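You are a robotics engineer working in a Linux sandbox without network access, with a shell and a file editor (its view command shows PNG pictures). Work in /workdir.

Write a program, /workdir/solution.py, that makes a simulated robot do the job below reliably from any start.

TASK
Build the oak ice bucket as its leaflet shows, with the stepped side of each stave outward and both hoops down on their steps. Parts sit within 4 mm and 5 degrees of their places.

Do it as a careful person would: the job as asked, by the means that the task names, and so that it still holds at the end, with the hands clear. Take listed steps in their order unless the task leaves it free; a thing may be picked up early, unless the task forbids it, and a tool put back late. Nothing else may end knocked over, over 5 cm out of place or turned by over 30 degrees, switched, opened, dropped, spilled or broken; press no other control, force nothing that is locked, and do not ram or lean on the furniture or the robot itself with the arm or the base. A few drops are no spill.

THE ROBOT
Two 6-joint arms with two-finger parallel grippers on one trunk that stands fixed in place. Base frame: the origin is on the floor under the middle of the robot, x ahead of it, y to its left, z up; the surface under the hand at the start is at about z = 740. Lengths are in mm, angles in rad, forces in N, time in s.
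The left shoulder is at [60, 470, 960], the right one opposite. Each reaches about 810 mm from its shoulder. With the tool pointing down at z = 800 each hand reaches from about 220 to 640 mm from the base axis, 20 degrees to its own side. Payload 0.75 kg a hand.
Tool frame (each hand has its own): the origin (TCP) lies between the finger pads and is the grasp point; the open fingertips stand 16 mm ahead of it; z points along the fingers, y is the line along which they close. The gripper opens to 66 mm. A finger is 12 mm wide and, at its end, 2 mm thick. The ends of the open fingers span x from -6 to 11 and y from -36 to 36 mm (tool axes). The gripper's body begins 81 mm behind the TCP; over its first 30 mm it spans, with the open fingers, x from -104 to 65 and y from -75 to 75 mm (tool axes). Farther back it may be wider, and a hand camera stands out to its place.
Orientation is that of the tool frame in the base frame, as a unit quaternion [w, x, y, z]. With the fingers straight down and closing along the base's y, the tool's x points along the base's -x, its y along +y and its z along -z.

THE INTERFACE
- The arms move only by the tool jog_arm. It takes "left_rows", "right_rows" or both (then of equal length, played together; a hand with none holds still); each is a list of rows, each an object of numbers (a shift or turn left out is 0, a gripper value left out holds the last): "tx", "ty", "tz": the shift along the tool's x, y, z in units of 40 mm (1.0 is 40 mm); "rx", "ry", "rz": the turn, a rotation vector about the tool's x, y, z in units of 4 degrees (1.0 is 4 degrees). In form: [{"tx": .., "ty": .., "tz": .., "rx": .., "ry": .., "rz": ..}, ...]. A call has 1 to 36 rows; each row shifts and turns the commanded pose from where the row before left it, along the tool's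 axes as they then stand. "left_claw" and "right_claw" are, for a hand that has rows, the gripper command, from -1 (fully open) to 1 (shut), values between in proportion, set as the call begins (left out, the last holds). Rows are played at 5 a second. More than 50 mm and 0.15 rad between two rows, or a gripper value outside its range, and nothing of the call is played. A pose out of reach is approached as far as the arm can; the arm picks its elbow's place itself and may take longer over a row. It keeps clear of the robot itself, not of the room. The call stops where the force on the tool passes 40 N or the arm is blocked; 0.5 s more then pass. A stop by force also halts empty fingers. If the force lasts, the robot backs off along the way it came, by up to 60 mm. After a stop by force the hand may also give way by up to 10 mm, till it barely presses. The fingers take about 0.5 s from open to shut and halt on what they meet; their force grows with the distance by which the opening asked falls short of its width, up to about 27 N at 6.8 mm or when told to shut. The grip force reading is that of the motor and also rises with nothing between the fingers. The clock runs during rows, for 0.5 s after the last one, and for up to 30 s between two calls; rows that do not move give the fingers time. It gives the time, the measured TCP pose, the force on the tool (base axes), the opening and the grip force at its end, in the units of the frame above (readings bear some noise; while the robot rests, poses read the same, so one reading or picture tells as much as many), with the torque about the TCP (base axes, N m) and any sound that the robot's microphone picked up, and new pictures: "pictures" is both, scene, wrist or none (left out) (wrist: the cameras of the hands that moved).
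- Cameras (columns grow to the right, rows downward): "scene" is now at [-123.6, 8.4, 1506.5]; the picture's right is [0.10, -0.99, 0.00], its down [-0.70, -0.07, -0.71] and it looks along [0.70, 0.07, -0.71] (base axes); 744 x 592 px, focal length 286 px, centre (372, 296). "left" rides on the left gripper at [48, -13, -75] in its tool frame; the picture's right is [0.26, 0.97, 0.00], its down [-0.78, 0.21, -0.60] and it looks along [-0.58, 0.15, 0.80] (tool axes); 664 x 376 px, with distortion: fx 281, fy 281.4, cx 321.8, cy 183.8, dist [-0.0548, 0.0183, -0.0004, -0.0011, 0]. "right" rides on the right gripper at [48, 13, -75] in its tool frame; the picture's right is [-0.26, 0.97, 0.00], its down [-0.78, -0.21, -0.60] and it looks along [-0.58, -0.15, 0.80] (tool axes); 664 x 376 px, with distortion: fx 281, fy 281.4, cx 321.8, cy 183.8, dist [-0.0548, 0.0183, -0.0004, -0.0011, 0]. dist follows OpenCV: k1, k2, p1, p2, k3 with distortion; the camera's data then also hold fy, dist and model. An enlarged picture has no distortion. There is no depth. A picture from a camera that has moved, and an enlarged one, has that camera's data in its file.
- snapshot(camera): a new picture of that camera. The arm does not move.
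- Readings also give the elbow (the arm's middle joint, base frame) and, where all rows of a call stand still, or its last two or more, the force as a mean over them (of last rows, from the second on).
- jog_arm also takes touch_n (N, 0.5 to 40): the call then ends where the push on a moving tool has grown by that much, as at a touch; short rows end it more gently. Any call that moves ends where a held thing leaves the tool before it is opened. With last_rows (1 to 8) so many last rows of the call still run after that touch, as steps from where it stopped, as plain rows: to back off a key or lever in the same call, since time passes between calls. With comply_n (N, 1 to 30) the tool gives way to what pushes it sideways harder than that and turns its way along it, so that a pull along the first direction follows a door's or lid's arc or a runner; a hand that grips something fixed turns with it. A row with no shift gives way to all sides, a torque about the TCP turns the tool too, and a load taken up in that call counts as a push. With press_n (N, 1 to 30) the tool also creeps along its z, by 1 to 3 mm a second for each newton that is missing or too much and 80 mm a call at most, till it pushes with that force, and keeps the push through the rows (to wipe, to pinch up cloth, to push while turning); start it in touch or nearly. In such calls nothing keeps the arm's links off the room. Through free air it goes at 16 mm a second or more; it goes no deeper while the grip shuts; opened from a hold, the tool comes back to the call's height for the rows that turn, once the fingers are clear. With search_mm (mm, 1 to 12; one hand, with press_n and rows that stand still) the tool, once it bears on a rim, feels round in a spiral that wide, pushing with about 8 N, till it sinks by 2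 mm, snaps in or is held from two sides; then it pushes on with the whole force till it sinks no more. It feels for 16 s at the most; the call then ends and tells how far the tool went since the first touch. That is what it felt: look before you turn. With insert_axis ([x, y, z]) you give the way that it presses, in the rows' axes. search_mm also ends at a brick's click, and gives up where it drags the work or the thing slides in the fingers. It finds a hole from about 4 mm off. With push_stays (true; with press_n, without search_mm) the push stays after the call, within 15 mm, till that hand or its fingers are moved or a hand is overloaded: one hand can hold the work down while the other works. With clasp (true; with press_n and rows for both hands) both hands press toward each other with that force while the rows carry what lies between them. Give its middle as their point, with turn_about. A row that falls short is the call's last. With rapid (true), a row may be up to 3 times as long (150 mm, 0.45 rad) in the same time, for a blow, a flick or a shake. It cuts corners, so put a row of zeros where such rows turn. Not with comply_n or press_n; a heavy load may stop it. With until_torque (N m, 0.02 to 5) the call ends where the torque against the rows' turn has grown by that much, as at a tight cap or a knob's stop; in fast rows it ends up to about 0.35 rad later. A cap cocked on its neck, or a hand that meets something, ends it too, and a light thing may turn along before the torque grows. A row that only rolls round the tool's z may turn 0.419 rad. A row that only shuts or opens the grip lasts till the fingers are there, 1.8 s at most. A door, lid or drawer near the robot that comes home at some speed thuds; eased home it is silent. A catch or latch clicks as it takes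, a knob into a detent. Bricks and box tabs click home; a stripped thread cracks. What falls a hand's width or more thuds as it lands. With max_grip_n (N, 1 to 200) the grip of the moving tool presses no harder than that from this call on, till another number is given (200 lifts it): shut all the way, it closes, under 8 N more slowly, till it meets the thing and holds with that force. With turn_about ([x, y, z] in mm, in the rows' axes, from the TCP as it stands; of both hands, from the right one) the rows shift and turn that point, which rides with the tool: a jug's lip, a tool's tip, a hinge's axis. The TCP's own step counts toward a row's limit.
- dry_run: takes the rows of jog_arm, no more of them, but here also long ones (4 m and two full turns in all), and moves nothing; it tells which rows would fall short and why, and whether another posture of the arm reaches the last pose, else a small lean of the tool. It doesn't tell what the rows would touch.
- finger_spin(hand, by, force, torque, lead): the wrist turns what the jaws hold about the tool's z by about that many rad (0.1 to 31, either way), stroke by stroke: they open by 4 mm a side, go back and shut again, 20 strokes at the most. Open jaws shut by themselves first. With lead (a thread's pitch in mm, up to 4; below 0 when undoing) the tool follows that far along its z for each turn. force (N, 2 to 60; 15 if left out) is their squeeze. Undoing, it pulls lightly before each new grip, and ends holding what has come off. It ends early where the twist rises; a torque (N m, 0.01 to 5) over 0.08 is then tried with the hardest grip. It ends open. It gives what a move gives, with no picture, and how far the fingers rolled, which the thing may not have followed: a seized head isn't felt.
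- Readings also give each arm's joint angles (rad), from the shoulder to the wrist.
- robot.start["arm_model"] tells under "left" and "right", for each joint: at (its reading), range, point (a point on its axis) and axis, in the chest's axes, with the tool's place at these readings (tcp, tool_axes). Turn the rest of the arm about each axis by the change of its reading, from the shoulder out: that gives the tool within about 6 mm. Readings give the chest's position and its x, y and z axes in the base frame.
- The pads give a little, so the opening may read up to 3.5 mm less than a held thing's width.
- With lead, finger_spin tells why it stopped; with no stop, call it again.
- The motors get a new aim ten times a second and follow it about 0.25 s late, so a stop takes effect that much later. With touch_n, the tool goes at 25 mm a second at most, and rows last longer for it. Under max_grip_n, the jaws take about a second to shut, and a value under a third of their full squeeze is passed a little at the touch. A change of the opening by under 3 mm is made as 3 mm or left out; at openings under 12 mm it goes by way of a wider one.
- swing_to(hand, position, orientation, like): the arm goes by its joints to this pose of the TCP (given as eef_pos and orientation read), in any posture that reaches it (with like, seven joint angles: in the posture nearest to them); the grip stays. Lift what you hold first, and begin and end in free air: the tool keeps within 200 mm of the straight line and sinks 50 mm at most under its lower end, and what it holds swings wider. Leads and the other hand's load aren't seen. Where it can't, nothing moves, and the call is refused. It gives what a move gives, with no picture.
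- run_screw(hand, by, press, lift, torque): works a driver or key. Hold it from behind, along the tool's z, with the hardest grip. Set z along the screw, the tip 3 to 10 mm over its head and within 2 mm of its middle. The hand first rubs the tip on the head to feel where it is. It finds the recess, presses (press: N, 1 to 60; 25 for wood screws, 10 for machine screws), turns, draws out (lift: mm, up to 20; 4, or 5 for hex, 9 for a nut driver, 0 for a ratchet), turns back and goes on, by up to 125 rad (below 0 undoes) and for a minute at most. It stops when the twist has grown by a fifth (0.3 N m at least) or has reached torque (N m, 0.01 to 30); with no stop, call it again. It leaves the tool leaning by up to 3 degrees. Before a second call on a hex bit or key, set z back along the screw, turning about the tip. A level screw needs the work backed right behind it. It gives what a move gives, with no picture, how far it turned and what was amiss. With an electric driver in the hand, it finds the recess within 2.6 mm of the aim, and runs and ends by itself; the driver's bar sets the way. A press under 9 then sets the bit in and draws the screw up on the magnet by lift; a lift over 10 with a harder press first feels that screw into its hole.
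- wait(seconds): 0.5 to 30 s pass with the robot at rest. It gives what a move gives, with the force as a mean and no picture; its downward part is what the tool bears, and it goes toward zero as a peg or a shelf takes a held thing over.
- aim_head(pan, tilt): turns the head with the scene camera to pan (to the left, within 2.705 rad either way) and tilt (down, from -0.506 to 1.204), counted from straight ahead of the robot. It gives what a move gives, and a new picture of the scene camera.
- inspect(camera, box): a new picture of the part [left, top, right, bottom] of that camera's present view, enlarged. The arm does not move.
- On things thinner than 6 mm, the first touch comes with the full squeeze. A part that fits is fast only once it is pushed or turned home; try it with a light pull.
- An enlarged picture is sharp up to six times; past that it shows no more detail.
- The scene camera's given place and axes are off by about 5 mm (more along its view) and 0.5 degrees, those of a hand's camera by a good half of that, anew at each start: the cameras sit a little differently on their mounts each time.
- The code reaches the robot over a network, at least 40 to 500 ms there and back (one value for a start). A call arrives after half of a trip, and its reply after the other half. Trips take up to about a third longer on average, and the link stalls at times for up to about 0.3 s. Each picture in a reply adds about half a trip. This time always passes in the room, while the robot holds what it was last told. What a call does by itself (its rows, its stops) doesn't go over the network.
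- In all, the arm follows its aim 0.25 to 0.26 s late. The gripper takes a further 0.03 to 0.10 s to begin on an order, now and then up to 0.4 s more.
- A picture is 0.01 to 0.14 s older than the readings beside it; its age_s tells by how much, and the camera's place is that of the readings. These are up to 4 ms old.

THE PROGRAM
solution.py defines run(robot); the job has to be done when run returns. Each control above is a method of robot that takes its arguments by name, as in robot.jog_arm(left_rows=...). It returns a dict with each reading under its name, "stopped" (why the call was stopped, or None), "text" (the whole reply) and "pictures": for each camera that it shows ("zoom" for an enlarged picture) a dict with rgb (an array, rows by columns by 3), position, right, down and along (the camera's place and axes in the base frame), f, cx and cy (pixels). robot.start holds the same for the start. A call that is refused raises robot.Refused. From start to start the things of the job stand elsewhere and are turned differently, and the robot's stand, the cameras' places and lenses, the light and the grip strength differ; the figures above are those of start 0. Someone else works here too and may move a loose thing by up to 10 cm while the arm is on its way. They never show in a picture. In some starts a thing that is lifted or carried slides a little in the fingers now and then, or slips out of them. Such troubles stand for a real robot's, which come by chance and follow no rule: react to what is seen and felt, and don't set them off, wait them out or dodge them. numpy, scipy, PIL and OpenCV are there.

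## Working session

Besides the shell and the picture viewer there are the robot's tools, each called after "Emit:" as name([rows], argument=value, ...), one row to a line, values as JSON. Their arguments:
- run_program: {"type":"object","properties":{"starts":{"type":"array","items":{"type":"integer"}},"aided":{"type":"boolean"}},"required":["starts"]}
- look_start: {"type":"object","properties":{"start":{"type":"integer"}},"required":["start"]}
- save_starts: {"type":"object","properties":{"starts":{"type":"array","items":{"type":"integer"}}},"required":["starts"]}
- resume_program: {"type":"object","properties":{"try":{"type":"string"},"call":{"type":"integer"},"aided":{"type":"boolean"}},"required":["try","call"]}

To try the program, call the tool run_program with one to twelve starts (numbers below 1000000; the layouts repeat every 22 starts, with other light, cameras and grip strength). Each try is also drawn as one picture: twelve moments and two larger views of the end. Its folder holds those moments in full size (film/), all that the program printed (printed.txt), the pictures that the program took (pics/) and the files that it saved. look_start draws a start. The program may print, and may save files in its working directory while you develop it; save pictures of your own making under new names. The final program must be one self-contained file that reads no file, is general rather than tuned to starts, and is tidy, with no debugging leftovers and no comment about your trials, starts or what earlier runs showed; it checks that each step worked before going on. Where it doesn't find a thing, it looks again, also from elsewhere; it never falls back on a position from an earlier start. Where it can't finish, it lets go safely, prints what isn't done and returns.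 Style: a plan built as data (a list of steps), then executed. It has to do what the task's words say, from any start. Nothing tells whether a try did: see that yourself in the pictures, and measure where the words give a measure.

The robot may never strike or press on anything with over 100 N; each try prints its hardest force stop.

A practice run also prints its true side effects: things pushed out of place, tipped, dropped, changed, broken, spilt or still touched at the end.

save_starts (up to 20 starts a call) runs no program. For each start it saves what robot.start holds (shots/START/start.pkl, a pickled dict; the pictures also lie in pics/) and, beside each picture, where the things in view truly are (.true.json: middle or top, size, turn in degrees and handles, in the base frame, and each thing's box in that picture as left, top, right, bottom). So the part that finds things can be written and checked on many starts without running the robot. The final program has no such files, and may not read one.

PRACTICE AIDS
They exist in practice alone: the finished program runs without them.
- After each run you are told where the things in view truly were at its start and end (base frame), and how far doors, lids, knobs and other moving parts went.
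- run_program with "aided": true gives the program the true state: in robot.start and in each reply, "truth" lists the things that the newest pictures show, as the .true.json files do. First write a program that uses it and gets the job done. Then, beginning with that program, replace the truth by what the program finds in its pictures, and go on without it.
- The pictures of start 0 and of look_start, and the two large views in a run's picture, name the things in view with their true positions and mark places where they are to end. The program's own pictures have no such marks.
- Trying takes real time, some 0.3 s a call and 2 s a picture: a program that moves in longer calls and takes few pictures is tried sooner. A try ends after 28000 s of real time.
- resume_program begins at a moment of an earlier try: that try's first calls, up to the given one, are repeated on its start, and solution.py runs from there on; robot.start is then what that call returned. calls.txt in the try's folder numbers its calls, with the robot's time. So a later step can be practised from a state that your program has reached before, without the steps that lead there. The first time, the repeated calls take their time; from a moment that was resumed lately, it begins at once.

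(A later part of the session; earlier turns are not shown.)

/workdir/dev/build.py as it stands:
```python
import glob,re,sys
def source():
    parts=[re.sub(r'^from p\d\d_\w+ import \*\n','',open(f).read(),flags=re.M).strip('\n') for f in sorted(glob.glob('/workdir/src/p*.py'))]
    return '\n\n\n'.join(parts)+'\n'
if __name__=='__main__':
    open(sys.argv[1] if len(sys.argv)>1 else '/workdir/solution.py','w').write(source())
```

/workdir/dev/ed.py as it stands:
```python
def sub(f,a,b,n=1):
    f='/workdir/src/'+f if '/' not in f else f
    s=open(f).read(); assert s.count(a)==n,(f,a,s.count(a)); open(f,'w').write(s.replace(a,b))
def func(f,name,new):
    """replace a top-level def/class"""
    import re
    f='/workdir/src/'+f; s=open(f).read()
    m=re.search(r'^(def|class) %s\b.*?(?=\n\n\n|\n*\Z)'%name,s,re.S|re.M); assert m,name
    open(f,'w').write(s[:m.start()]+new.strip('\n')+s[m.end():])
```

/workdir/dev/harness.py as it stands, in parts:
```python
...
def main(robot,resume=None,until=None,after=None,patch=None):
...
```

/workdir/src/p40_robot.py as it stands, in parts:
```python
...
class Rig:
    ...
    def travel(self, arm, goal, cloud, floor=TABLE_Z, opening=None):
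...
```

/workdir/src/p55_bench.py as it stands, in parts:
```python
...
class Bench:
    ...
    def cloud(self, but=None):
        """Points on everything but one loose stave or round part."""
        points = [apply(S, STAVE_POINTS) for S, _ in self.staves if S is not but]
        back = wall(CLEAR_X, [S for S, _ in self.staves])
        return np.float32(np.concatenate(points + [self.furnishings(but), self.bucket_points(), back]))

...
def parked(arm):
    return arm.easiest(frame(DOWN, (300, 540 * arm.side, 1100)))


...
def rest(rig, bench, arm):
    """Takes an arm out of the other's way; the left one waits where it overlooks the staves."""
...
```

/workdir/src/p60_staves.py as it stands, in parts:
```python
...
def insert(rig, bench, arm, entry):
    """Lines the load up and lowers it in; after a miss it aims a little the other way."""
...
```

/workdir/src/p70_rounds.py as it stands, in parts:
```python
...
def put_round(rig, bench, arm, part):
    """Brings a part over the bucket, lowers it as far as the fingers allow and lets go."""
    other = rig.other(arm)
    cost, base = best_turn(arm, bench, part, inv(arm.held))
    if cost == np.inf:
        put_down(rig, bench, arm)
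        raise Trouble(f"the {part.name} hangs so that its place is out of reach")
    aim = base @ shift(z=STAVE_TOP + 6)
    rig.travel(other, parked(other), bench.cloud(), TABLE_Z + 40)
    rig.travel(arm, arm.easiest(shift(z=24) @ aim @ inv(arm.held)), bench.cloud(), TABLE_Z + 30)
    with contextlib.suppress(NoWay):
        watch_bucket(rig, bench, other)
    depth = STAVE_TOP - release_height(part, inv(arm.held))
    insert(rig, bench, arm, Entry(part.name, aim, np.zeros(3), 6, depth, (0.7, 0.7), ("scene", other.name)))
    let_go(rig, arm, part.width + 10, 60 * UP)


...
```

```bash
cd /workdir/dev; python - <<'E'
from ed import *
sub('p70_rounds.py',"    rig.travel(other, parked(other), bench.cloud(), TABLE_Z + 40)\n","    rest(rig, bench, other)\n")
E
awk '$1>=268 && $1<=300' ../runs/019_start0/trace.txt | cut -c1-190
```

```text
 270   484     find_bucket 0.75 [443.9  46.3 765.7] yaw -1 tilt 0 ny -0.00
 270   484 bottom [443.9  46.3 765.7] yaw -1 tilt 0 ny -0.00
 270   484 ===== stave 4 cpu 61
 270   484 ckpt step
 270   484 ckpt survey
 275   492 survey rack [567.2 272.  740. ] yaw -0  905(385,279,752) 833(484,329,767) 671(362,335,745) 621(460,292,763) 442(560,409,759) 406(642,248,813) 316(618,398,757) 290(661,101,741) 173
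 275   492 < choose_stave ([641.6 247.7 812.9] yaw 90 tilt 0 ny -0.00, Grip(0.3 left w35/51 z[ 5  0 -9])) cpu1.0
 275   492 > take_stave [641.6 247.7 812.9] yaw 90 tilt 0 ny -0.00 Grip(0.3 left w35/51 z[ 5  0 -9])
 278   504     close 0.77 [-0.1  0.9 -2.5 -0.1  0.3 -0.6]
 281   510     reach left [ 1.   0.4 -1.9  0.   0.  -0.2]
 282   512     shut left 33.1
 285   516     inhand 0.54 [-1.4 -1.1 -0.7 -1.4  2.4 -0.2]
 285   516     inhand 0.50 [ 9.6 -2.8  1.9 -5.8 -8.2 -0.2]
 285   516   held left w33.1 G [ 2.6 12.5  5.7] z [ 0.9 -3.5 -9.3] y [-9.9  0.  -1. ]
 285   516 ckpt regrip
 285   516 ckpt hand_over
 285   516 > hand_over left ([  2.    2.5 -47. ] yaw 180 tilt 0 ny -0.00, [ -2.    2.5 -47. ] yaw 0 tilt 0 ny 0.00, [ -2.9   2.5 -46.7] yaw 180 tilt 34 ny 0.00 ..6)
 290   528     taker 0.13 [ 0.1 -2.3  1.1  0.   1.6  1.7]
 291   528     inhand 0.50 [-0.1 -0.6 -1.6  2.1  0.8  0.3]
 291   528     inhand 0.51 [-0.2 -1.5 -1.3  3.4 -0.2  0.9]
 291   528   held left w33.1 G [ 0.9 11.8  6.5] z [ 0.5 -3.6 -9.3] y [-10.   -0.2  -0.5]
 292   528     taker 0.13 [ 0.7  0.3 -2.7 -3.8  0.9 -0.4]
 293   528     inhand 0.49 [ 0.   0.8 -1.  -0.3  1.4 -0.2]
 293   528     inhand 0.40 [ 0.1  0.  -0.3 -1.4  4.3 -0.4]
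 293   528   held left w33.1 G [ 1.1 12.1  6.5] z [ 0.2 -3.6 -9.3] y [-10.    0.5  -0.4]
 296   536     reach right [ -8.9   4.7 -10.6  -1.5  -0.7   0.5]
 298   539 PRINT stave 4: the other hand did not get hold of the stave
 298   539 ckpt recover
 298   539 > recover 
 299   542 TEXT left hand out of reach, approached as far as the arm can: row 10 (row 10: the arm can't take that pose from this posture; short by 6.0 mm and 0.017 rad)
 300   542 REFUSED swing_to it found no way there; nothing moved
```

```bash
cd /workdir; cat > solution.py <<'E'
import sys; sys.path.insert(0,'/workdir/dev')
import harness
def run(robot): harness.main(robot,resume=('019_start0',270))
E
```

```text
(no output)
```

Emit:
resume_program(try="019_start0", call=270)

```text
start 0: the program ran to its end; ended at 2016 s after 923 calls; force stops 0; side effects: none; picture: runs/020_start0/film.png
truly, at the start (base frame, mm): bucket bottom middle [526.0, 29.0, 753.0], turned -96.0 degrees; oak stave middle [479.0, 325.0, 771.0], turned 98.0 degrees; oak stave middle [553.0, 405.0, 760.0], turned -53.0 degrees; oak stave middle [482.0, 243.0, 812.0], turned -90.0 degrees; oak stave middle [482.0, 192.0, 812.0], turned -90.0 degrees; oak stave middle [611.0, 456.0, 746.0], turned 112.0 degrees; oak stave middle [609.0, 392.0, 762.0], turned -36.0 degrees; oak stave middle [356.0, 330.0, 747.0], turned 152.0 degrees; oak stave middle [379.0, 274.0, 751.0], turned -160.0 degrees; oak stave middle [633.0, 348.0, 812.0], turned -90.0 degrees; oak stave middle [454.0, 288.0, 762.0], turned -86.0 degrees; oak stave middle [632.0, 244.0, 812.0], turned -90.0 degrees; oak stave middle [650.0, 97.0, 747.0], turned -149.0 degrees; black hoop middle [608.0, -189.0, 757.0], turned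 -91.0 degrees; brass hoop middle [452.0, -347.0, 757.0], turned -91.0 degrees; steel liner middle [614.0, -354.0, 802.0], turned -91.0 degrees
truly, at the end (base frame, mm): bucket bottom middle [437.0, 43.0, 753.0], turned -91.0 degrees; oak stave middle [435.0, -22.0, 814.0], turned -2.0 degrees; oak stave middle [406.0, 99.0, 814.0], turned -152.0 degrees; oak stave middle [502.0, 41.0, 814.0], turned 89.0 degrees; oak stave middle [494.0, 73.0, 814.0], turned 119.0 degrees; oak stave middle [372.0, 44.0, 814.0], turned -92.0 degrees; oak stave middle [382.0, 76.0, 814.0], turned -122.0 degrees; oak stave middle [468.0, -14.0, 814.0], turned 30.0 degrees; oak stave middle [492.0, 9.0, 814.0], turned 59.0 degrees; oak stave middle [471.0, 97.0, 814.0], turned 148.0 degrees; oak stave middle [403.0, -12.0, 814.0], turned -30.0 degrees; oak stave middle [439.0, 107.0, 814.0], turned 178.0 degrees; oak stave middle [380.0, 12.0, 814.0], turned -61.0 degrees; black hoop middle [437.0, 43.0, 793.0], turned -55.0 degrees; brass hoop middle [437.0, 42.0, 853.0], turned 81.0 degrees; steel liner middle [435.0, 42.0, 820.0], turned -50.0 degrees
filled 12 mounted 4 t 2015 calls 1193 cpu 207
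```

```bash
cd /workdir; grep -E "PRINT|STOP|REFUSED|TEXT|lower_in|inhand|rake|Grip|close|=====" runs/020_start0/trace.txt | grep -v "choose_stave" | cut -c1-175 | head -120
```

```text
 270   484 ===== stave 4 cpu 1
 277   494 > take_stave [641.4 247.7 813. ] yaw 90 tilt 0 ny -0.00 Grip(0.3 left w35/51 z[ 5  0 -9])
 280   507     close 0.73 220 [ 0.2  1.1 -2.7 -0.2  0.4 -0.6]
 288   519   inhand  0.66/23[ 1.2  0.1 -0.5 -0.  -0.4  0.4] 0.69/183[ 2.3 -0.2 -0.5  0.1 -0.3  0.6]
 299   544 PRINT stave 4: the left arm finds no free way 
 308   562   inhand  0.75/112[-0.9  0.5 -0.7  0.2  0.4 -0.4] 0.76/400[-1.2  0.1 -0.2  0.2  0.5 -0.1]
 323   593   inhand  0.77/102[ 0.6  0.4  1.3 -0.  -0.1 -0.1] 0.78/374[ 0.3 -0.9  2.5  0.2  0.  -0.3]
 341   616 < lower_in 16.13 cpu0.0
 351   629 ===== stave 5 cpu 17
 356   635 > take_stave [557.6 407.7 761.6] yaw 127 tilt 85 ny 1.00 Grip(1.3 left w35/44 z[  2   2 -10])
 359   645     close 0.83 285 [ 0.7  2.4 -6.   0.3  0.6 -0. ]
 362   655     close 0.84 327 [ 0.8  0.1  0.2 -0.4 -0.5  0. ]
 370   667   inhand  0.78/169[-0.2  1.4  0.6 -0.3 -0.5  2.3] 0.75/336[ 1.7  0.9  2.5 -0.1 -0.5  2.4]
 386   704   inhand  0.80/139[ 0.9  0.7  1.1  1.4 -1.1 -0.1] 0.84/431[ 0.5  0.3  1.8  1.1 -0.8  0.1]
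 404   727 < lower_in 12.48 cpu0.0
 414   740 ===== stave 6 cpu 32
 419   747 > take_stave [656.4  99.8 745.3] yaw 29 tilt 89 ny 1.00 Grip(4.1 left w35/51 z[ 3 -5 -8])
 422   756     close 0.77 264 [ 0.3  1.8 -1.7  1.8 -0.3  1.7]
 422   756 PRINT stave 6: there is no room to grip a stave 
 432   776 > take_stave [656.5  99.9 745.1] yaw 29 tilt 89 ny 1.00 Grip(4.1 left w35/51 z[ 3 -5 -8])
 435   787     close 0.79 263 [ 0.2  1.4 -1.3  1.2 -0.1  1.6]
 439   799     close 0.78 260 [-0.3 -0.4 -0.2  0.  -0.6 -0.1]
 443   810     close 0.82 386 [-0.   0.9  0.2  0.   0.6  0. ]
 447   822     close 0.77 251 [ 0.  -1.  -0.1 -0.1 -0.6 -0.1]
 447   822 PRINT stave 6: no grip on a stave could be settled 
 457   838 > take_stave [384.7 278.2 751.7] yaw 20 tilt 86 ny -1.00 Grip(1.1 left w35/44 z[  0   0 -10])
 460   846     close 0.72 234 [ 0.8 -0.3  0.7 -0.1  2.2 -0.2]
 468   858   inhand  0.71/158[-0.8  0.2 -0.1 -0.3 -0.7 -0.6] 0.84/448[ 0.1  0.3  1.1 -0.3 -0.8 -0.5]
 484   896   inhand  0.76/135[-0.7 -1.1  1.1 -0.3 -0.3 -0.5] 0.80/457[-0.4 -0.8  0.9 -0.2 -0.2 -0.5]
 498   915 < lower_in 15.39 cpu0.0
 508   928 ===== stave 7 cpu 60
 513   934 > take_stave [363.8 334.5 744. ] yaw -28 tilt 90 ny 1.00 Grip(0.8 left w35/51 z[  0   0 -10])
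 516   942     close 0.81 265 [-2.9 -1.2  0.3 -1.  -0.5 -0.5]
 524   954   inhand  0.72/151[-2.7  0.9  0.2  0.9  0.9  2.3] 0.80/382[-0.4  1.7  0.5  1.3  0.8  2.5]
 539   989   inhand  0.80/166[ 0.3 -0.3 -0.6  0.   0.1  0.4] 0.72/213[ 1.3 -0.2 -1.3 -0.   0.1  0.5]
 553  1010 < lower_in 14.01 cpu0.0
 563  1023 ===== stave 8 cpu 72
 568  1031 > take_stave [484.6 329.3 767.3] yaw -82 tilt 90 ny 1.00 Grip(2.2 left w36/52 z[ -2   0 -10])
 571  1038     close 0.78 204 [-0.5 -0.1  0.3 -1.2 -0.2  0. ]
 579  1050   inhand  0.64/82[-0.4 -0.7  2.1  1.1  1.   0.6] 0.77/436[-0.4 -2.   4.2  1.1  0.8  0.5]
 594  1084   inhand  0.80/138[ 0.3 -0.7  1.4 -0.1  0.   0.1] 0.83/439[ 0.   0.7  0.8  0.4 -0.2 -0.3]
 616  1115 < lower_in 15.27 cpu0.0
 626  1128 ===== stave 9 cpu 84
 631  1133 > take_stave [458.9 292.5 762.6] yaw 94 tilt 111 ny -0.93 Grip(0.2 left w35/51 z[  0   0 -10])
 634  1142     close 0.79 332 [ 0.2  0.   0.5 -0.1 -0.2 -0.1]
 642  1154   inhand  0.76/311[0.6 0.6 1.  0.5 0.6 0.2] 0.74/256[1.8 0.3 1.9 0.5 0.7 0.3]
 657  1185   inhand  0.78/142[ 0.6  1.7  0.7  0.1 -0.2 -0.1] 0.82/470[ 0.5  1.5  0.9  0.3  0.  -0.2]
 687  1220 < lower_in 14.44 cpu0.0
 697  1233 ===== stave 10 cpu 101
 702  1241 > take_stave [611.8 397.7 761.6] yaw 144 tilt 96 ny 0.83 Grip(1.5 left w12/26 z[ 6 -3 -7])
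 705  1252     close 0.85 313 [ 1.3 -0.7 -4.2 -0.1  0.5 -0.2]
 708  1262     close 0.85 330 [ 1.2  0.8  0.   0.3 -0.3  0.3]
 716  1274   inhand  0.43/17[ 3.2  4.   3.8  7.5 16.3  4.8] 0.49/46[ 3.4  3.9  3.6  7.5 16.2  4.9]
 724  1291   inhand  0.62/50[ 2.  -1.1 -0.7 -4.9 -2.8  2.4] 0.78/192[ 1.6 -1.4 -1.3 -4.7 -2.8  2.3] 0.85/285[ 2.5 -1.6 -3.3 -4.6 -2.9  2.3]
 735  1313   inhand  0.77/168[-0.1 -0.2  0.8  0.4  0.3  0.2] 0.82/208[ 0.3 -0.4  1.6  0.4  0.2  0.2]
 753  1338 < lower_in 13.56 cpu0.0
 763  1351 ===== stave 11 cpu 115
 768  1362 > take_stave [613.  469.2 745. ] yaw -56 tilt 93 ny -1.00 Grip(0.5 left w35/51 z[  0   0 -10])
 771  1371     close 0.77 276 [-0.2 -0.5  0.8 -0.1  0.4  0.1]
 780  1384   inhand  0.78/229[ 1.1 -1.1  1.4 -0.3 -0.9  0.6] 0.77/296[ 2.9 -2.   4.2 -0.2 -0.9  0.6]
 795  1420   inhand  0.82/201[ 0.4 -0.1  0.   0.  -0.2  0.6] 0.72/329[ 0.9  0.1  0.4 -0.1 -0.3  0.7]
 809  1443 < lower_in 14.71 cpu0.0
 819  1456 ===== stave 12 cpu 126
 824  1461 > take_stave [755.6 157.7 770.2] yaw 132 tilt 66 ny -0.76 Grip(9.9 left w9/37 z[ 7 -5 -6])
 827  1473     close 0.43 -20 [ 2.5 -1.2 -0.9 -5.3  1.8  4.2]
 827  1473 PRINT stave 12: a stave is not where it was seen 
 837  1491 > take_stave [658.  100.8 744.4] yaw 32 tilt 90 ny 1.00 Grip(4.1 left w35/51 z[ 3 -4 -9])
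 840  1501     close 0.80 285 [-1.7  0.2 -0.5 -1.   0.6 -0.6]
 848  1513   inhand  0.69/159[ 0.5 -0.9  1.1  0.1  0.4 -0.4] 0.75/318[ 2.6 -1.8  1.2  0.2  0.5 -0.1]
 863  1542   inhand  0.82/186[-0.1 -0.   1.2 -0.1 -0.1 -0.3] 0.81/452[-0.2 -0.2  1.5 -0.1 -0.1 -0.3]
 877  1565 < lower_in 14.56 cpu0.0
 887  1579 ===== black hoop cpu 146
 890  1584 < round_grip Grip(0.1 right w3/29 z[  1   2 -10]) cpu0.1
 900  1601   inhand  0.69/98[ 0.7  5.  -2.4  0.1  0.5 -3.3] 0.74/553[-0.5  5.5 -1.4  0.3  0.3 -3.3]
 919  1627 < lower_in 12.10 cpu0.0
 929  1640 ===== brass hoop cpu 155
 934  1650 < round_grip Grip(0.1 right w3/29 z[ -2   0 -10]) cpu0.1
 944  1666   inhand  0.69/164[-4.3  0.4  0.  -0.2 -0.   1.1] 0.75/616[-4.5  0.1 -0.2 -0.2 -0.5  1. ]
 978  1708 < lower_in 9.69 cpu0.0
 988  1721 ===== steel liner cpu 166
 993  1731 < round_grip Grip(0.8 right w3/29 z[ 3  3 -9]) cpu0.1
1004  1750   inhand  0.64/70[ 4.3  5.5 -1.2  0.8 -0.6  2.1] 0.76/597[ 3.8  5.4 -0.5  0.9 -0.6  2. ]
1033  1788 < lower_in 96.71 cpu0.0
1043  1802 ===== lid cpu 177
1048  1813 < round_grip Grip(0.6 right w26/52 z[ 1 -4 -9]) cpu0.1
1058  1828   inhand  0.70/205[-0.8 -0.7 -0.7  0.  -0.   2.3] 0.64/294[-0.8 -0.9 -0.9 -0.2  0.   2.3]
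1092  1868 < lower_in 5.68 cpu0.0
1102  1878 < round_grip Grip(0.1 left w26/52 z[  0  -2 -10]) cpu0.1
1112  1898   inhand  0.78/221[-1.2 -0.4  0.1  0.   0.  -1. ] 0.61/292[-1.5 -1.   0.3  0.4 -0.1 -1. ]
1138  1930 < lower_in 10.43 cpu0.0
1148  1943 < round_grip Grip(0.1 left w26/52 z[  0  -2 -10]) cpu0.1
1158  1963   inhand  0.79/226[-1.6 -0.2  0.5 -0.2 -0.   2.5] 0.63/321[-2.  -0.7  0.4  0.2 -0.2  2.5]
1179  1991 < lower_in 10.70 cpu0.0
1189  2004 ===== taking the hands clear cpu 207
```

View /workdir/runs/020_start0/film.png

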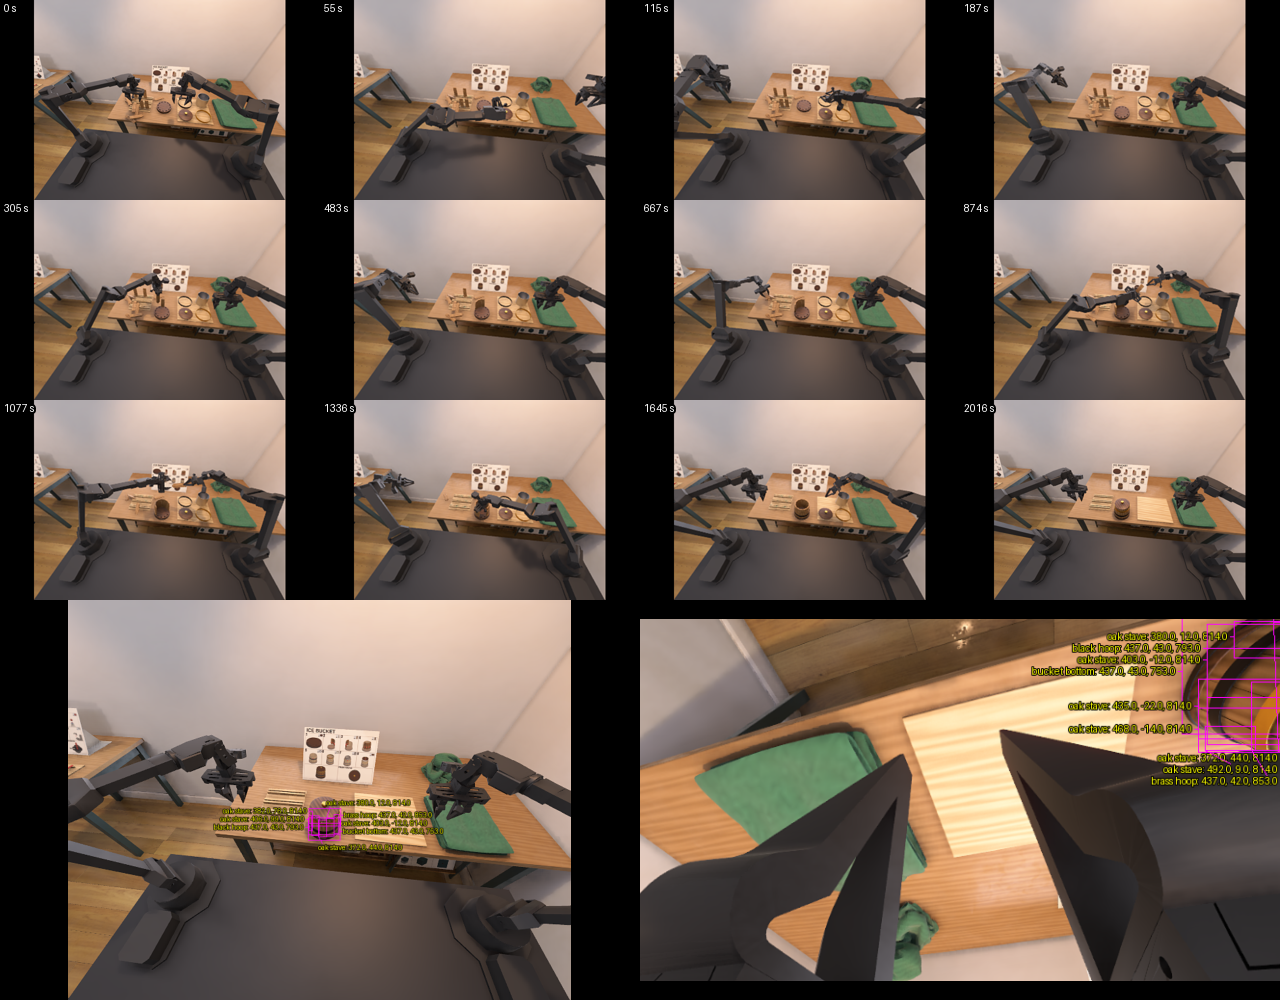

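```bash
cd /workdir; ls; wc -l src/*.py; grep -n "part_on" runs/020_start0/trace.txt | head -30
```

```text
dev
pics
runs
shots
solution.py
src
src_019
start0
   230 src/p10_geometry.py
   347 src/p20_vision.py
   197 src/p30_parts.py
   175 src/p35_staves.py
   318 src/p40_robot.py
    72 src/p45_calibration.py
   277 src/p50_grips.py
   227 src/p55_bench.py
   391 src/p60_staves.py
    97 src/p65_bottom.py
   161 src/p70_rounds.py
    77 src/p90_plan.py
  2569 total
388: 924  1633 ckpt part_on_bucket
389: 929  1640     part_on 3 0.57 [-0.2 -0.  17.1] n [-0.4  0.4]  b0.65[-0.5 -0.5 -0.8  0.2] b0.66[ 0.4  0.1 -0.4  0.1] b0.60[-0.2 -0.1  0.1 -0.2]
390: 929  1640 < part_on_bucket [443.9  46.5 782.8] yaw -2 tilt 1 ny -0.01 cpu1.4
414: 983  1714 ckpt part_on_bucket
415: 988  1721     part_on 3 0.52 [-0.  -0.7 76.8] n [0.3 0.3]  b0.62[-0.6 -0.6 -0.7  0.2] b0.63[ 0.3  0.1 -0.5  0.2] b0.61[-0.5 -0.2  0.1 -0.3]
416: 988  1721 < part_on_bucket [444.1  45.8 842.6] yaw -2 tilt 0 ny -0.00 cpu1.3
439:1038  1795 ckpt part_on_bucket
440:1043  1802     part_on 3 0.47 [ 0.8 -0.6  1.1] n [-0.  -0.2]  b0.56[-1.  -0.2 -0.6  0.2] b0.58[-0.6  0.   0.9 -0.2] b0.55[-0.7 -0.1  0.4 -0.3]
441:1043  1802 < part_on_bucket [444.9  45.9 766.9] yaw -2 tilt 0 ny 0.00 cpu1.3
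465:1097  1875 ckpt part_on_bucket
466:1102  1878     part_on 3 0.47 [  0.7  -1.4 100.1] n [0.8 0.2]  b0.51[-0.9 -0.3 -0.3  0.1] b0.52[-0.5  0.   1.1 -0.2] b0.50[-0.6  0.3  1.4 -0.3]
467:1102  1878 < part_on_bucket [444.9  45.1 865.8] yaw -2 tilt 1 ny -0.00 cpu1.5
486:1143  1937 ckpt part_on_bucket
487:1148  1943     part_on 3 0.49 [ -0.2   0.1 100.3] n [ 0.9 -0. ]  b0.52[-1.2  0.6 -1.1  0.4] b0.51[-0.9 -0.   1.9  0.2] b0.49[-0.6  0.2  1.1 -0.2]
488:1148  1943 < part_on_bucket [443.9  46.6 866.1] yaw -2 tilt 1 ny -0.00 cpu1.6
506:1184  1998 ckpt part_on_bucket
507:1189  2004     part_on 3 0.49 [ -0.4  -0.6 100.7] n [0.9 0.4]  b0.52[-1.   0.2 -0.7  0.1] b0.50[-0.9 -0.   1.6 -0.2] b0.50[-0.6  0.3  1.3 -0.4]
508:1189  2004 < part_on_bucket [443.7  45.9 866.4] yaw -2 tilt 1 ny -0.01 cpu1.6
```

```bash
cd /workdir; cat src/p70_rounds.py; cat src/p90_plan.py
```

```text
from p65_bottom import *
# --------------------------------------------- the hoops, the liner, the lid

YAWS = [frame(rot_z(yaw)) for yaw in np.arange(24) * np.pi / 12]
TILTS = (0, 0.2, -0.2, 0.4, -0.4, 0.6, -0.6, 0.75, -0.75)


def release_height(part, G):
    """How low over the bottom a part can be brought before the fingers meet the staves."""
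    return max(part.place, STAVE_TOP + 1.5 - hand(1, round(part.width) + 8).height(G))


def best_turn(arm, bench, part, G):
    """The least effort to bring a part, held by the grip G, onto the bucket; and the bucket's frame turned to suit."""
    heights = STAVE_TOP + 30, release_height(part, G) - 4
    return min(((effort(arm, [bench.bottom @ turn @ shift(z=z) @ G for z in heights]), bench.bottom @ turn)
                for turn in YAWS), key=lambda entry: entry[0])


def round_grip(rig, bench, part):
    """The best grip on a round part that also serves for putting it in its place."""
    P, options = bench.rounds[part.name], []
    cloud = near(bench.cloud(part), P[:3, 3], 330)
    opening = round(part.width) + 26
    for arm, tilt, flip in itertools.product(rig.arms.values(), TILTS, (0, np.pi)):
        G = fingertips_at((0, *part.grip), tilt, flip, part.depth - 3 * abs(tilt))
        placing = best_turn(arm, bench, part, G)[0] + 3 * tilt ** 2
        for T in P @ np.array(YAWS) @ G if placing < np.inf else []:
            cost = placing + effort(arm, [T, T @ shift(z=-STAND_OFF), shift(z=60) @ T])
            cost += sum(2.0 for F in bench.failed_grips if alike(T, F, 25, 0.5))
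            if cost < np.inf and hand(arm.side, opening).height(T) > TABLE_Z + 3:
                options.append(Grip(cost, arm, T, opening, part.width))
    own = np.float32(apply(P, part.points))
    for grip in sorted(options, key=lambda grip: grip.cost):
        body = hand(grip.arm.side, opening)
        if min(body.gap(grip.back(back), cloud) for back in (0, 30, 60)) > 5 and body.gap(grip.pose, own) > 2:
            return grip
    raise Trouble(f"there is no room to grip the {part.name}")


def find_round(rig, bench, part):
    """Looks for a round part from the head: where it was, then all over the table."""
    last = bench.rounds.pop(part.name, shift(480, -280, TRAY_Z))
    waiting = [other for other in ROUNDS if other not in bench.mounted]
    for spot, radius in ((last[:3, 3], 190), ((480, -250), 330), (bench.bottom[:3, 3], 260), ((480, 100), 380)):
        view = rig.look("scene", drum(spot, radius, TABLE_Z, TABLE_Z + 60)).besides(bench.bucket(), bench.bottom)
        for name, (T, _) in find_rounds(view, waiting).items():
            if norm((T - bench.bottom)[:2, 3]) > 100:
                bench.rounds[name] = T
        if part.name in bench.rounds:
            return
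    raise Trouble(f"the {part.name} is not to be seen")


def take_round(rig, bench, part):
    """Goes to a round part, makes sure of it from close by, grips it and lifts it."""
    grip, P = round_grip(rig, bench, part), bench.rounds[part.name]
    arm = grip.arm
    rig.travel(arm, arm.solve(grip.back(STAND_OFF), arm.easiest(grip.pose)), bench.cloud(), opening=grip.opening)
    view = rig.look(arm.name, apply(P, part.points * [1.15, 1.15, 1]))
    seen, _ = fit([view], part.shape, P, [4, 4, 3, 0.03, 0.03, 0], 30, freedom=(8, 8, 4, 0.05, 0.05, 1e-4))
    if support([view], part.shape, seen) < 0.4:
        raise Trouble(f"the {part.name} is not where it was seen")
    T = seen @ inv(P) @ grip.pose
    if not reach(rig, arm, T):
        bench.failed_grips.append(T)
        raise Trouble(f"the fingers did not get to the {part.name}")
    rig.grip(arm, 0)
    arm.load, arm.held = part.shape, inv(arm.pose) @ seen
    del bench.rounds[part.name]
    rig.back_off(arm, 60 * UP)
    try:
        measure_load(rig, arm)
    finally:
        if arm.load and (arm.pose @ arm.held)[2, 3] < seen[2, 3] + 15:
            bench.failed_grips.append(T)
            let_go(rig, arm, grip.opening, 30 * UP)
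    if not arm.load:
        raise Trouble(f"the {part.name} did not come up with the hand")


def watch_bucket(rig, bench, arm):
    """Takes a hand to where it sees the bucket from its side, well clear of the other arm."""
    middle, other = bench.bottom[:3, 3] + 80 * UP, rig.other(arm).points()
    cloud = np.float32(np.r_[bench.cloud(), other, other - 60 * UP, other + 40 * UP])
    rig.travel(arm, vantage(arm, middle, (-0.1, arm.side, 0.9), 330, cloud), bench.cloud(), TABLE_Z + 40)


def put_round(rig, bench, arm, part):
    """Brings a part over the bucket, lowers it as far as the fingers allow and lets go."""
    other = rig.other(arm)
    cost, base = best_turn(arm, bench, part, inv(arm.held))
    if cost == np.inf:
        put_down(rig, bench, arm)
        raise Trouble(f"the {part.name} hangs so that its place is out of reach")
    aim = base @ shift(z=STAVE_TOP + 6)
    rest(rig, bench, other)
    rig.travel(arm, arm.easiest(shift(z=24) @ aim @ inv(arm.held)), bench.cloud(), TABLE_Z + 30)
    with contextlib.suppress(NoWay):
        watch_bucket(rig, bench, other)
    depth = STAVE_TOP - release_height(part, inv(arm.held))
    insert(rig, bench, arm, Entry(part.name, aim, np.zeros(3), 6, depth, (0.7, 0.7), ("scene", other.name)))
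    let_go(rig, arm, part.width + 10, 60 * UP)


def part_on_bucket(rig, bench, part):
    """The pose of a round part on the bucket, or None if it is not there."""
    for arm in sorted(rig.arms.values(), key=lambda arm: norm((arm.pose - bench.bottom)[:2, 3])):
        with contextlib.suppress(NoWay):
            watch_bucket(rig, bench, arm)
    views, _ = aligned_views(rig, bench, rig.right, drum(bench.bottom[:3, 3], 78, 800, 925), ("scene", "left"))
    leans = (-0.12, -0.06, 0, 0.06, 0.12) if part is not LINER else (0,)
    poses = [bench.bottom @ frame(rot([a, b, 0]), (0, 0, z)) for a in leans for b in leans
             for z in np.arange(part.place, STAVE_TOP + 8, 3)]
    P = search(views, part.shape, np.array(poses), (3, 3, 6, 0.08, 0.08, 1e-4))
    return P if support(views, part.shape, P) > 0.35 else None


def press_down(rig, bench, part, P):
    """Runs a fingertip down onto a ring where it stands highest, presses, and draws it outward there."""
    inner, height = part.circles[0]
    high = heading(bench.bottom[:2, 3] - P[:2, 3] - inner * P[:2, 2])
    opening, options = 30, []
    for arm, turn, tilt, flip in itertools.product(rig.arms.values(), (0, 0.25, -0.25, 0.5, -0.5), TILTS, (0, np.pi)):
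        R = rot_z(high + turn - np.pi / 2)
        spot = apply(P, P[:3, :3].T @ R[:, 1] * (inner + 0.5) + height * UP)
        T = frame(R, spot) @ fingertips_at((0, -opening / 2, 0), tilt, flip, -6 * abs(np.sin(tilt)))
        over = max(25, bench.bottom[2, 3] + STAVE_TOP + 25 - spot[2])
        cost = effort(arm, [shift(z=-10) @ T, shift(z=over) @ T]) + 3 * tilt ** 2 + 4 * abs(turn)
        options.append((cost, arm, T, R[:, 1], over))
    cost, arm, T, out, over = min(options, key=lambda option: option[0])
    if cost == np.inf:
        raise Trouble(f"the {part.name} is out of reach")
    rig.travel(arm, arm.solve(shift(z=over) @ T, arm.easiest(T)), bench.cloud(), opening=opening)
    _, tool = aligned_views(rig, bench, arm, drum(bench.bottom[:3, 3], 75, 800, 880), ())
    T = shift(*(arm.pose - tool)[:3, 3]) @ T
    rig.approach(arm, shift(*2 * out + 5 * UP) @ T, UP, (over - 15, 4, 0))
    for outward, down in ((-0.5, -3), (-0.5, 10), (8, 10)):
        rig.straight(arm, shift(*outward * out - down * UP) @ T, 2, settle=1)
    rig.back_off(arm, (over + 15) * UP)


def mount(rig, bench, part):
    """Fetches a round part, puts it on the bucket and sees it down to its place."""
    for _ in range(14):
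        P = None if carrier(rig) or part.name in bench.rounds else part_on_bucket(rig, bench, part)
        if P is None:
            if not carrier(rig):
                clear_hands(rig, bench)
                find_round(rig, bench, part)
                take_round(rig, bench, part)
            put_round(rig, bench, carrier(rig), part)
        elif abs(P[2, 3] - bench.bottom[2, 3] - part.place) + 60 * norm(P[:2, 2]) < 2.5:
            bench.mounted.append(part)
            return
        elif part is LID:
            bench.rounds[part.name] = P
            take_round(rig, bench, part)
        else:
            press_down(rig, bench, part, P)
    raise Trouble(f"the {part.name} does not go down to its place")
from p70_rounds import *
# ----------------------------------------------------------------- the plan

@dataclass
class Step:
    name: str
    action: object
    arguments: tuple = ()
    tries: int = 5


def plan():
    return ([Step("learning where the hands are", learn_arms, tries=3),
             Step("finding the parts", find_parts, tries=3),
             Step("bringing the bottom within reach", draw_bottom)]
            + [Step(f"stave {number}", add_stave, (number,), tries=20) for number in range(1, SLOTS + 1)]
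            + [Step(part.name, mount, (part,), tries=10) for part in ROUNDS]
            + [Step("taking the hands clear", clear_hands)])


def back_out(rig, bench):
    """Takes both hands out into free air with what they hold."""
    for arm in rig.arms.values():
        rig.resync(arm)
    if bench.rack is None:
        return
    for arm in sorted(rig.arms.values(), key=lambda arm: arm.load is not None):
        body = Body(arm.hulls())
        if body.gap(arm.pose, np.r_[bench.cloud(), rig.other(arm).points()]) < 15 or arm.pose[2, 3] < TABLE_Z + 50:
            rise = np.clip(CLEAR_Z + 10 - body.height(arm.pose), 50, 130)
            rig.back_off(arm, rise * UP if arm.load else -50 * arm.pose[:3, 2])
    clear_hands(rig, bench)


def recover(rig, bench, setbacks):
    """Gets ready for another try; what has been held through several setbacks is put down, to be taken anew."""
    back_out(rig, bench)
    if bench.rack is not None:
        find_bucket(rig, bench)
    if carrier(rig) and setbacks % 3 == 0:
        put_down(rig, bench, carrier(rig))
    elif carrier(rig):
        measure_load(rig, carrier(rig))


def perform(rig, bench, step):
    """Tries a step till it has worked; tells whether it did."""
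    setbacks = 0
    for attempt in range(step.tries):
        try:
            if attempt:
                setbacks = setbacks + 1 if carrier(rig) else 0
                recover(rig, bench, setbacks)
            step.action(rig, bench, *step.arguments)
            return True
        except (Trouble, rig.robot.Refused) as trouble:
            print(f"{step.name}: {trouble}")
    return False


def give_up(rig, bench):
    """Puts down what is held and takes the hands clear."""
    for action in (lambda: back_out(rig, bench),
                   lambda: carrier(rig) and put_down(rig, bench, carrier(rig)),
                   lambda: back_out(rig, bench)):
        with contextlib.suppress(Trouble, rig.robot.Refused):
            action()


def run(robot):
    rig, bench, steps = Rig(robot), Bench(), plan()
    for number, step in enumerate(steps):
        if not perform(rig, bench, step):
            give_up(rig, bench)
            print("Not done:", ", ".join(step.name for step in steps[number:]))
            return
    print("The ice bucket is built.")
```

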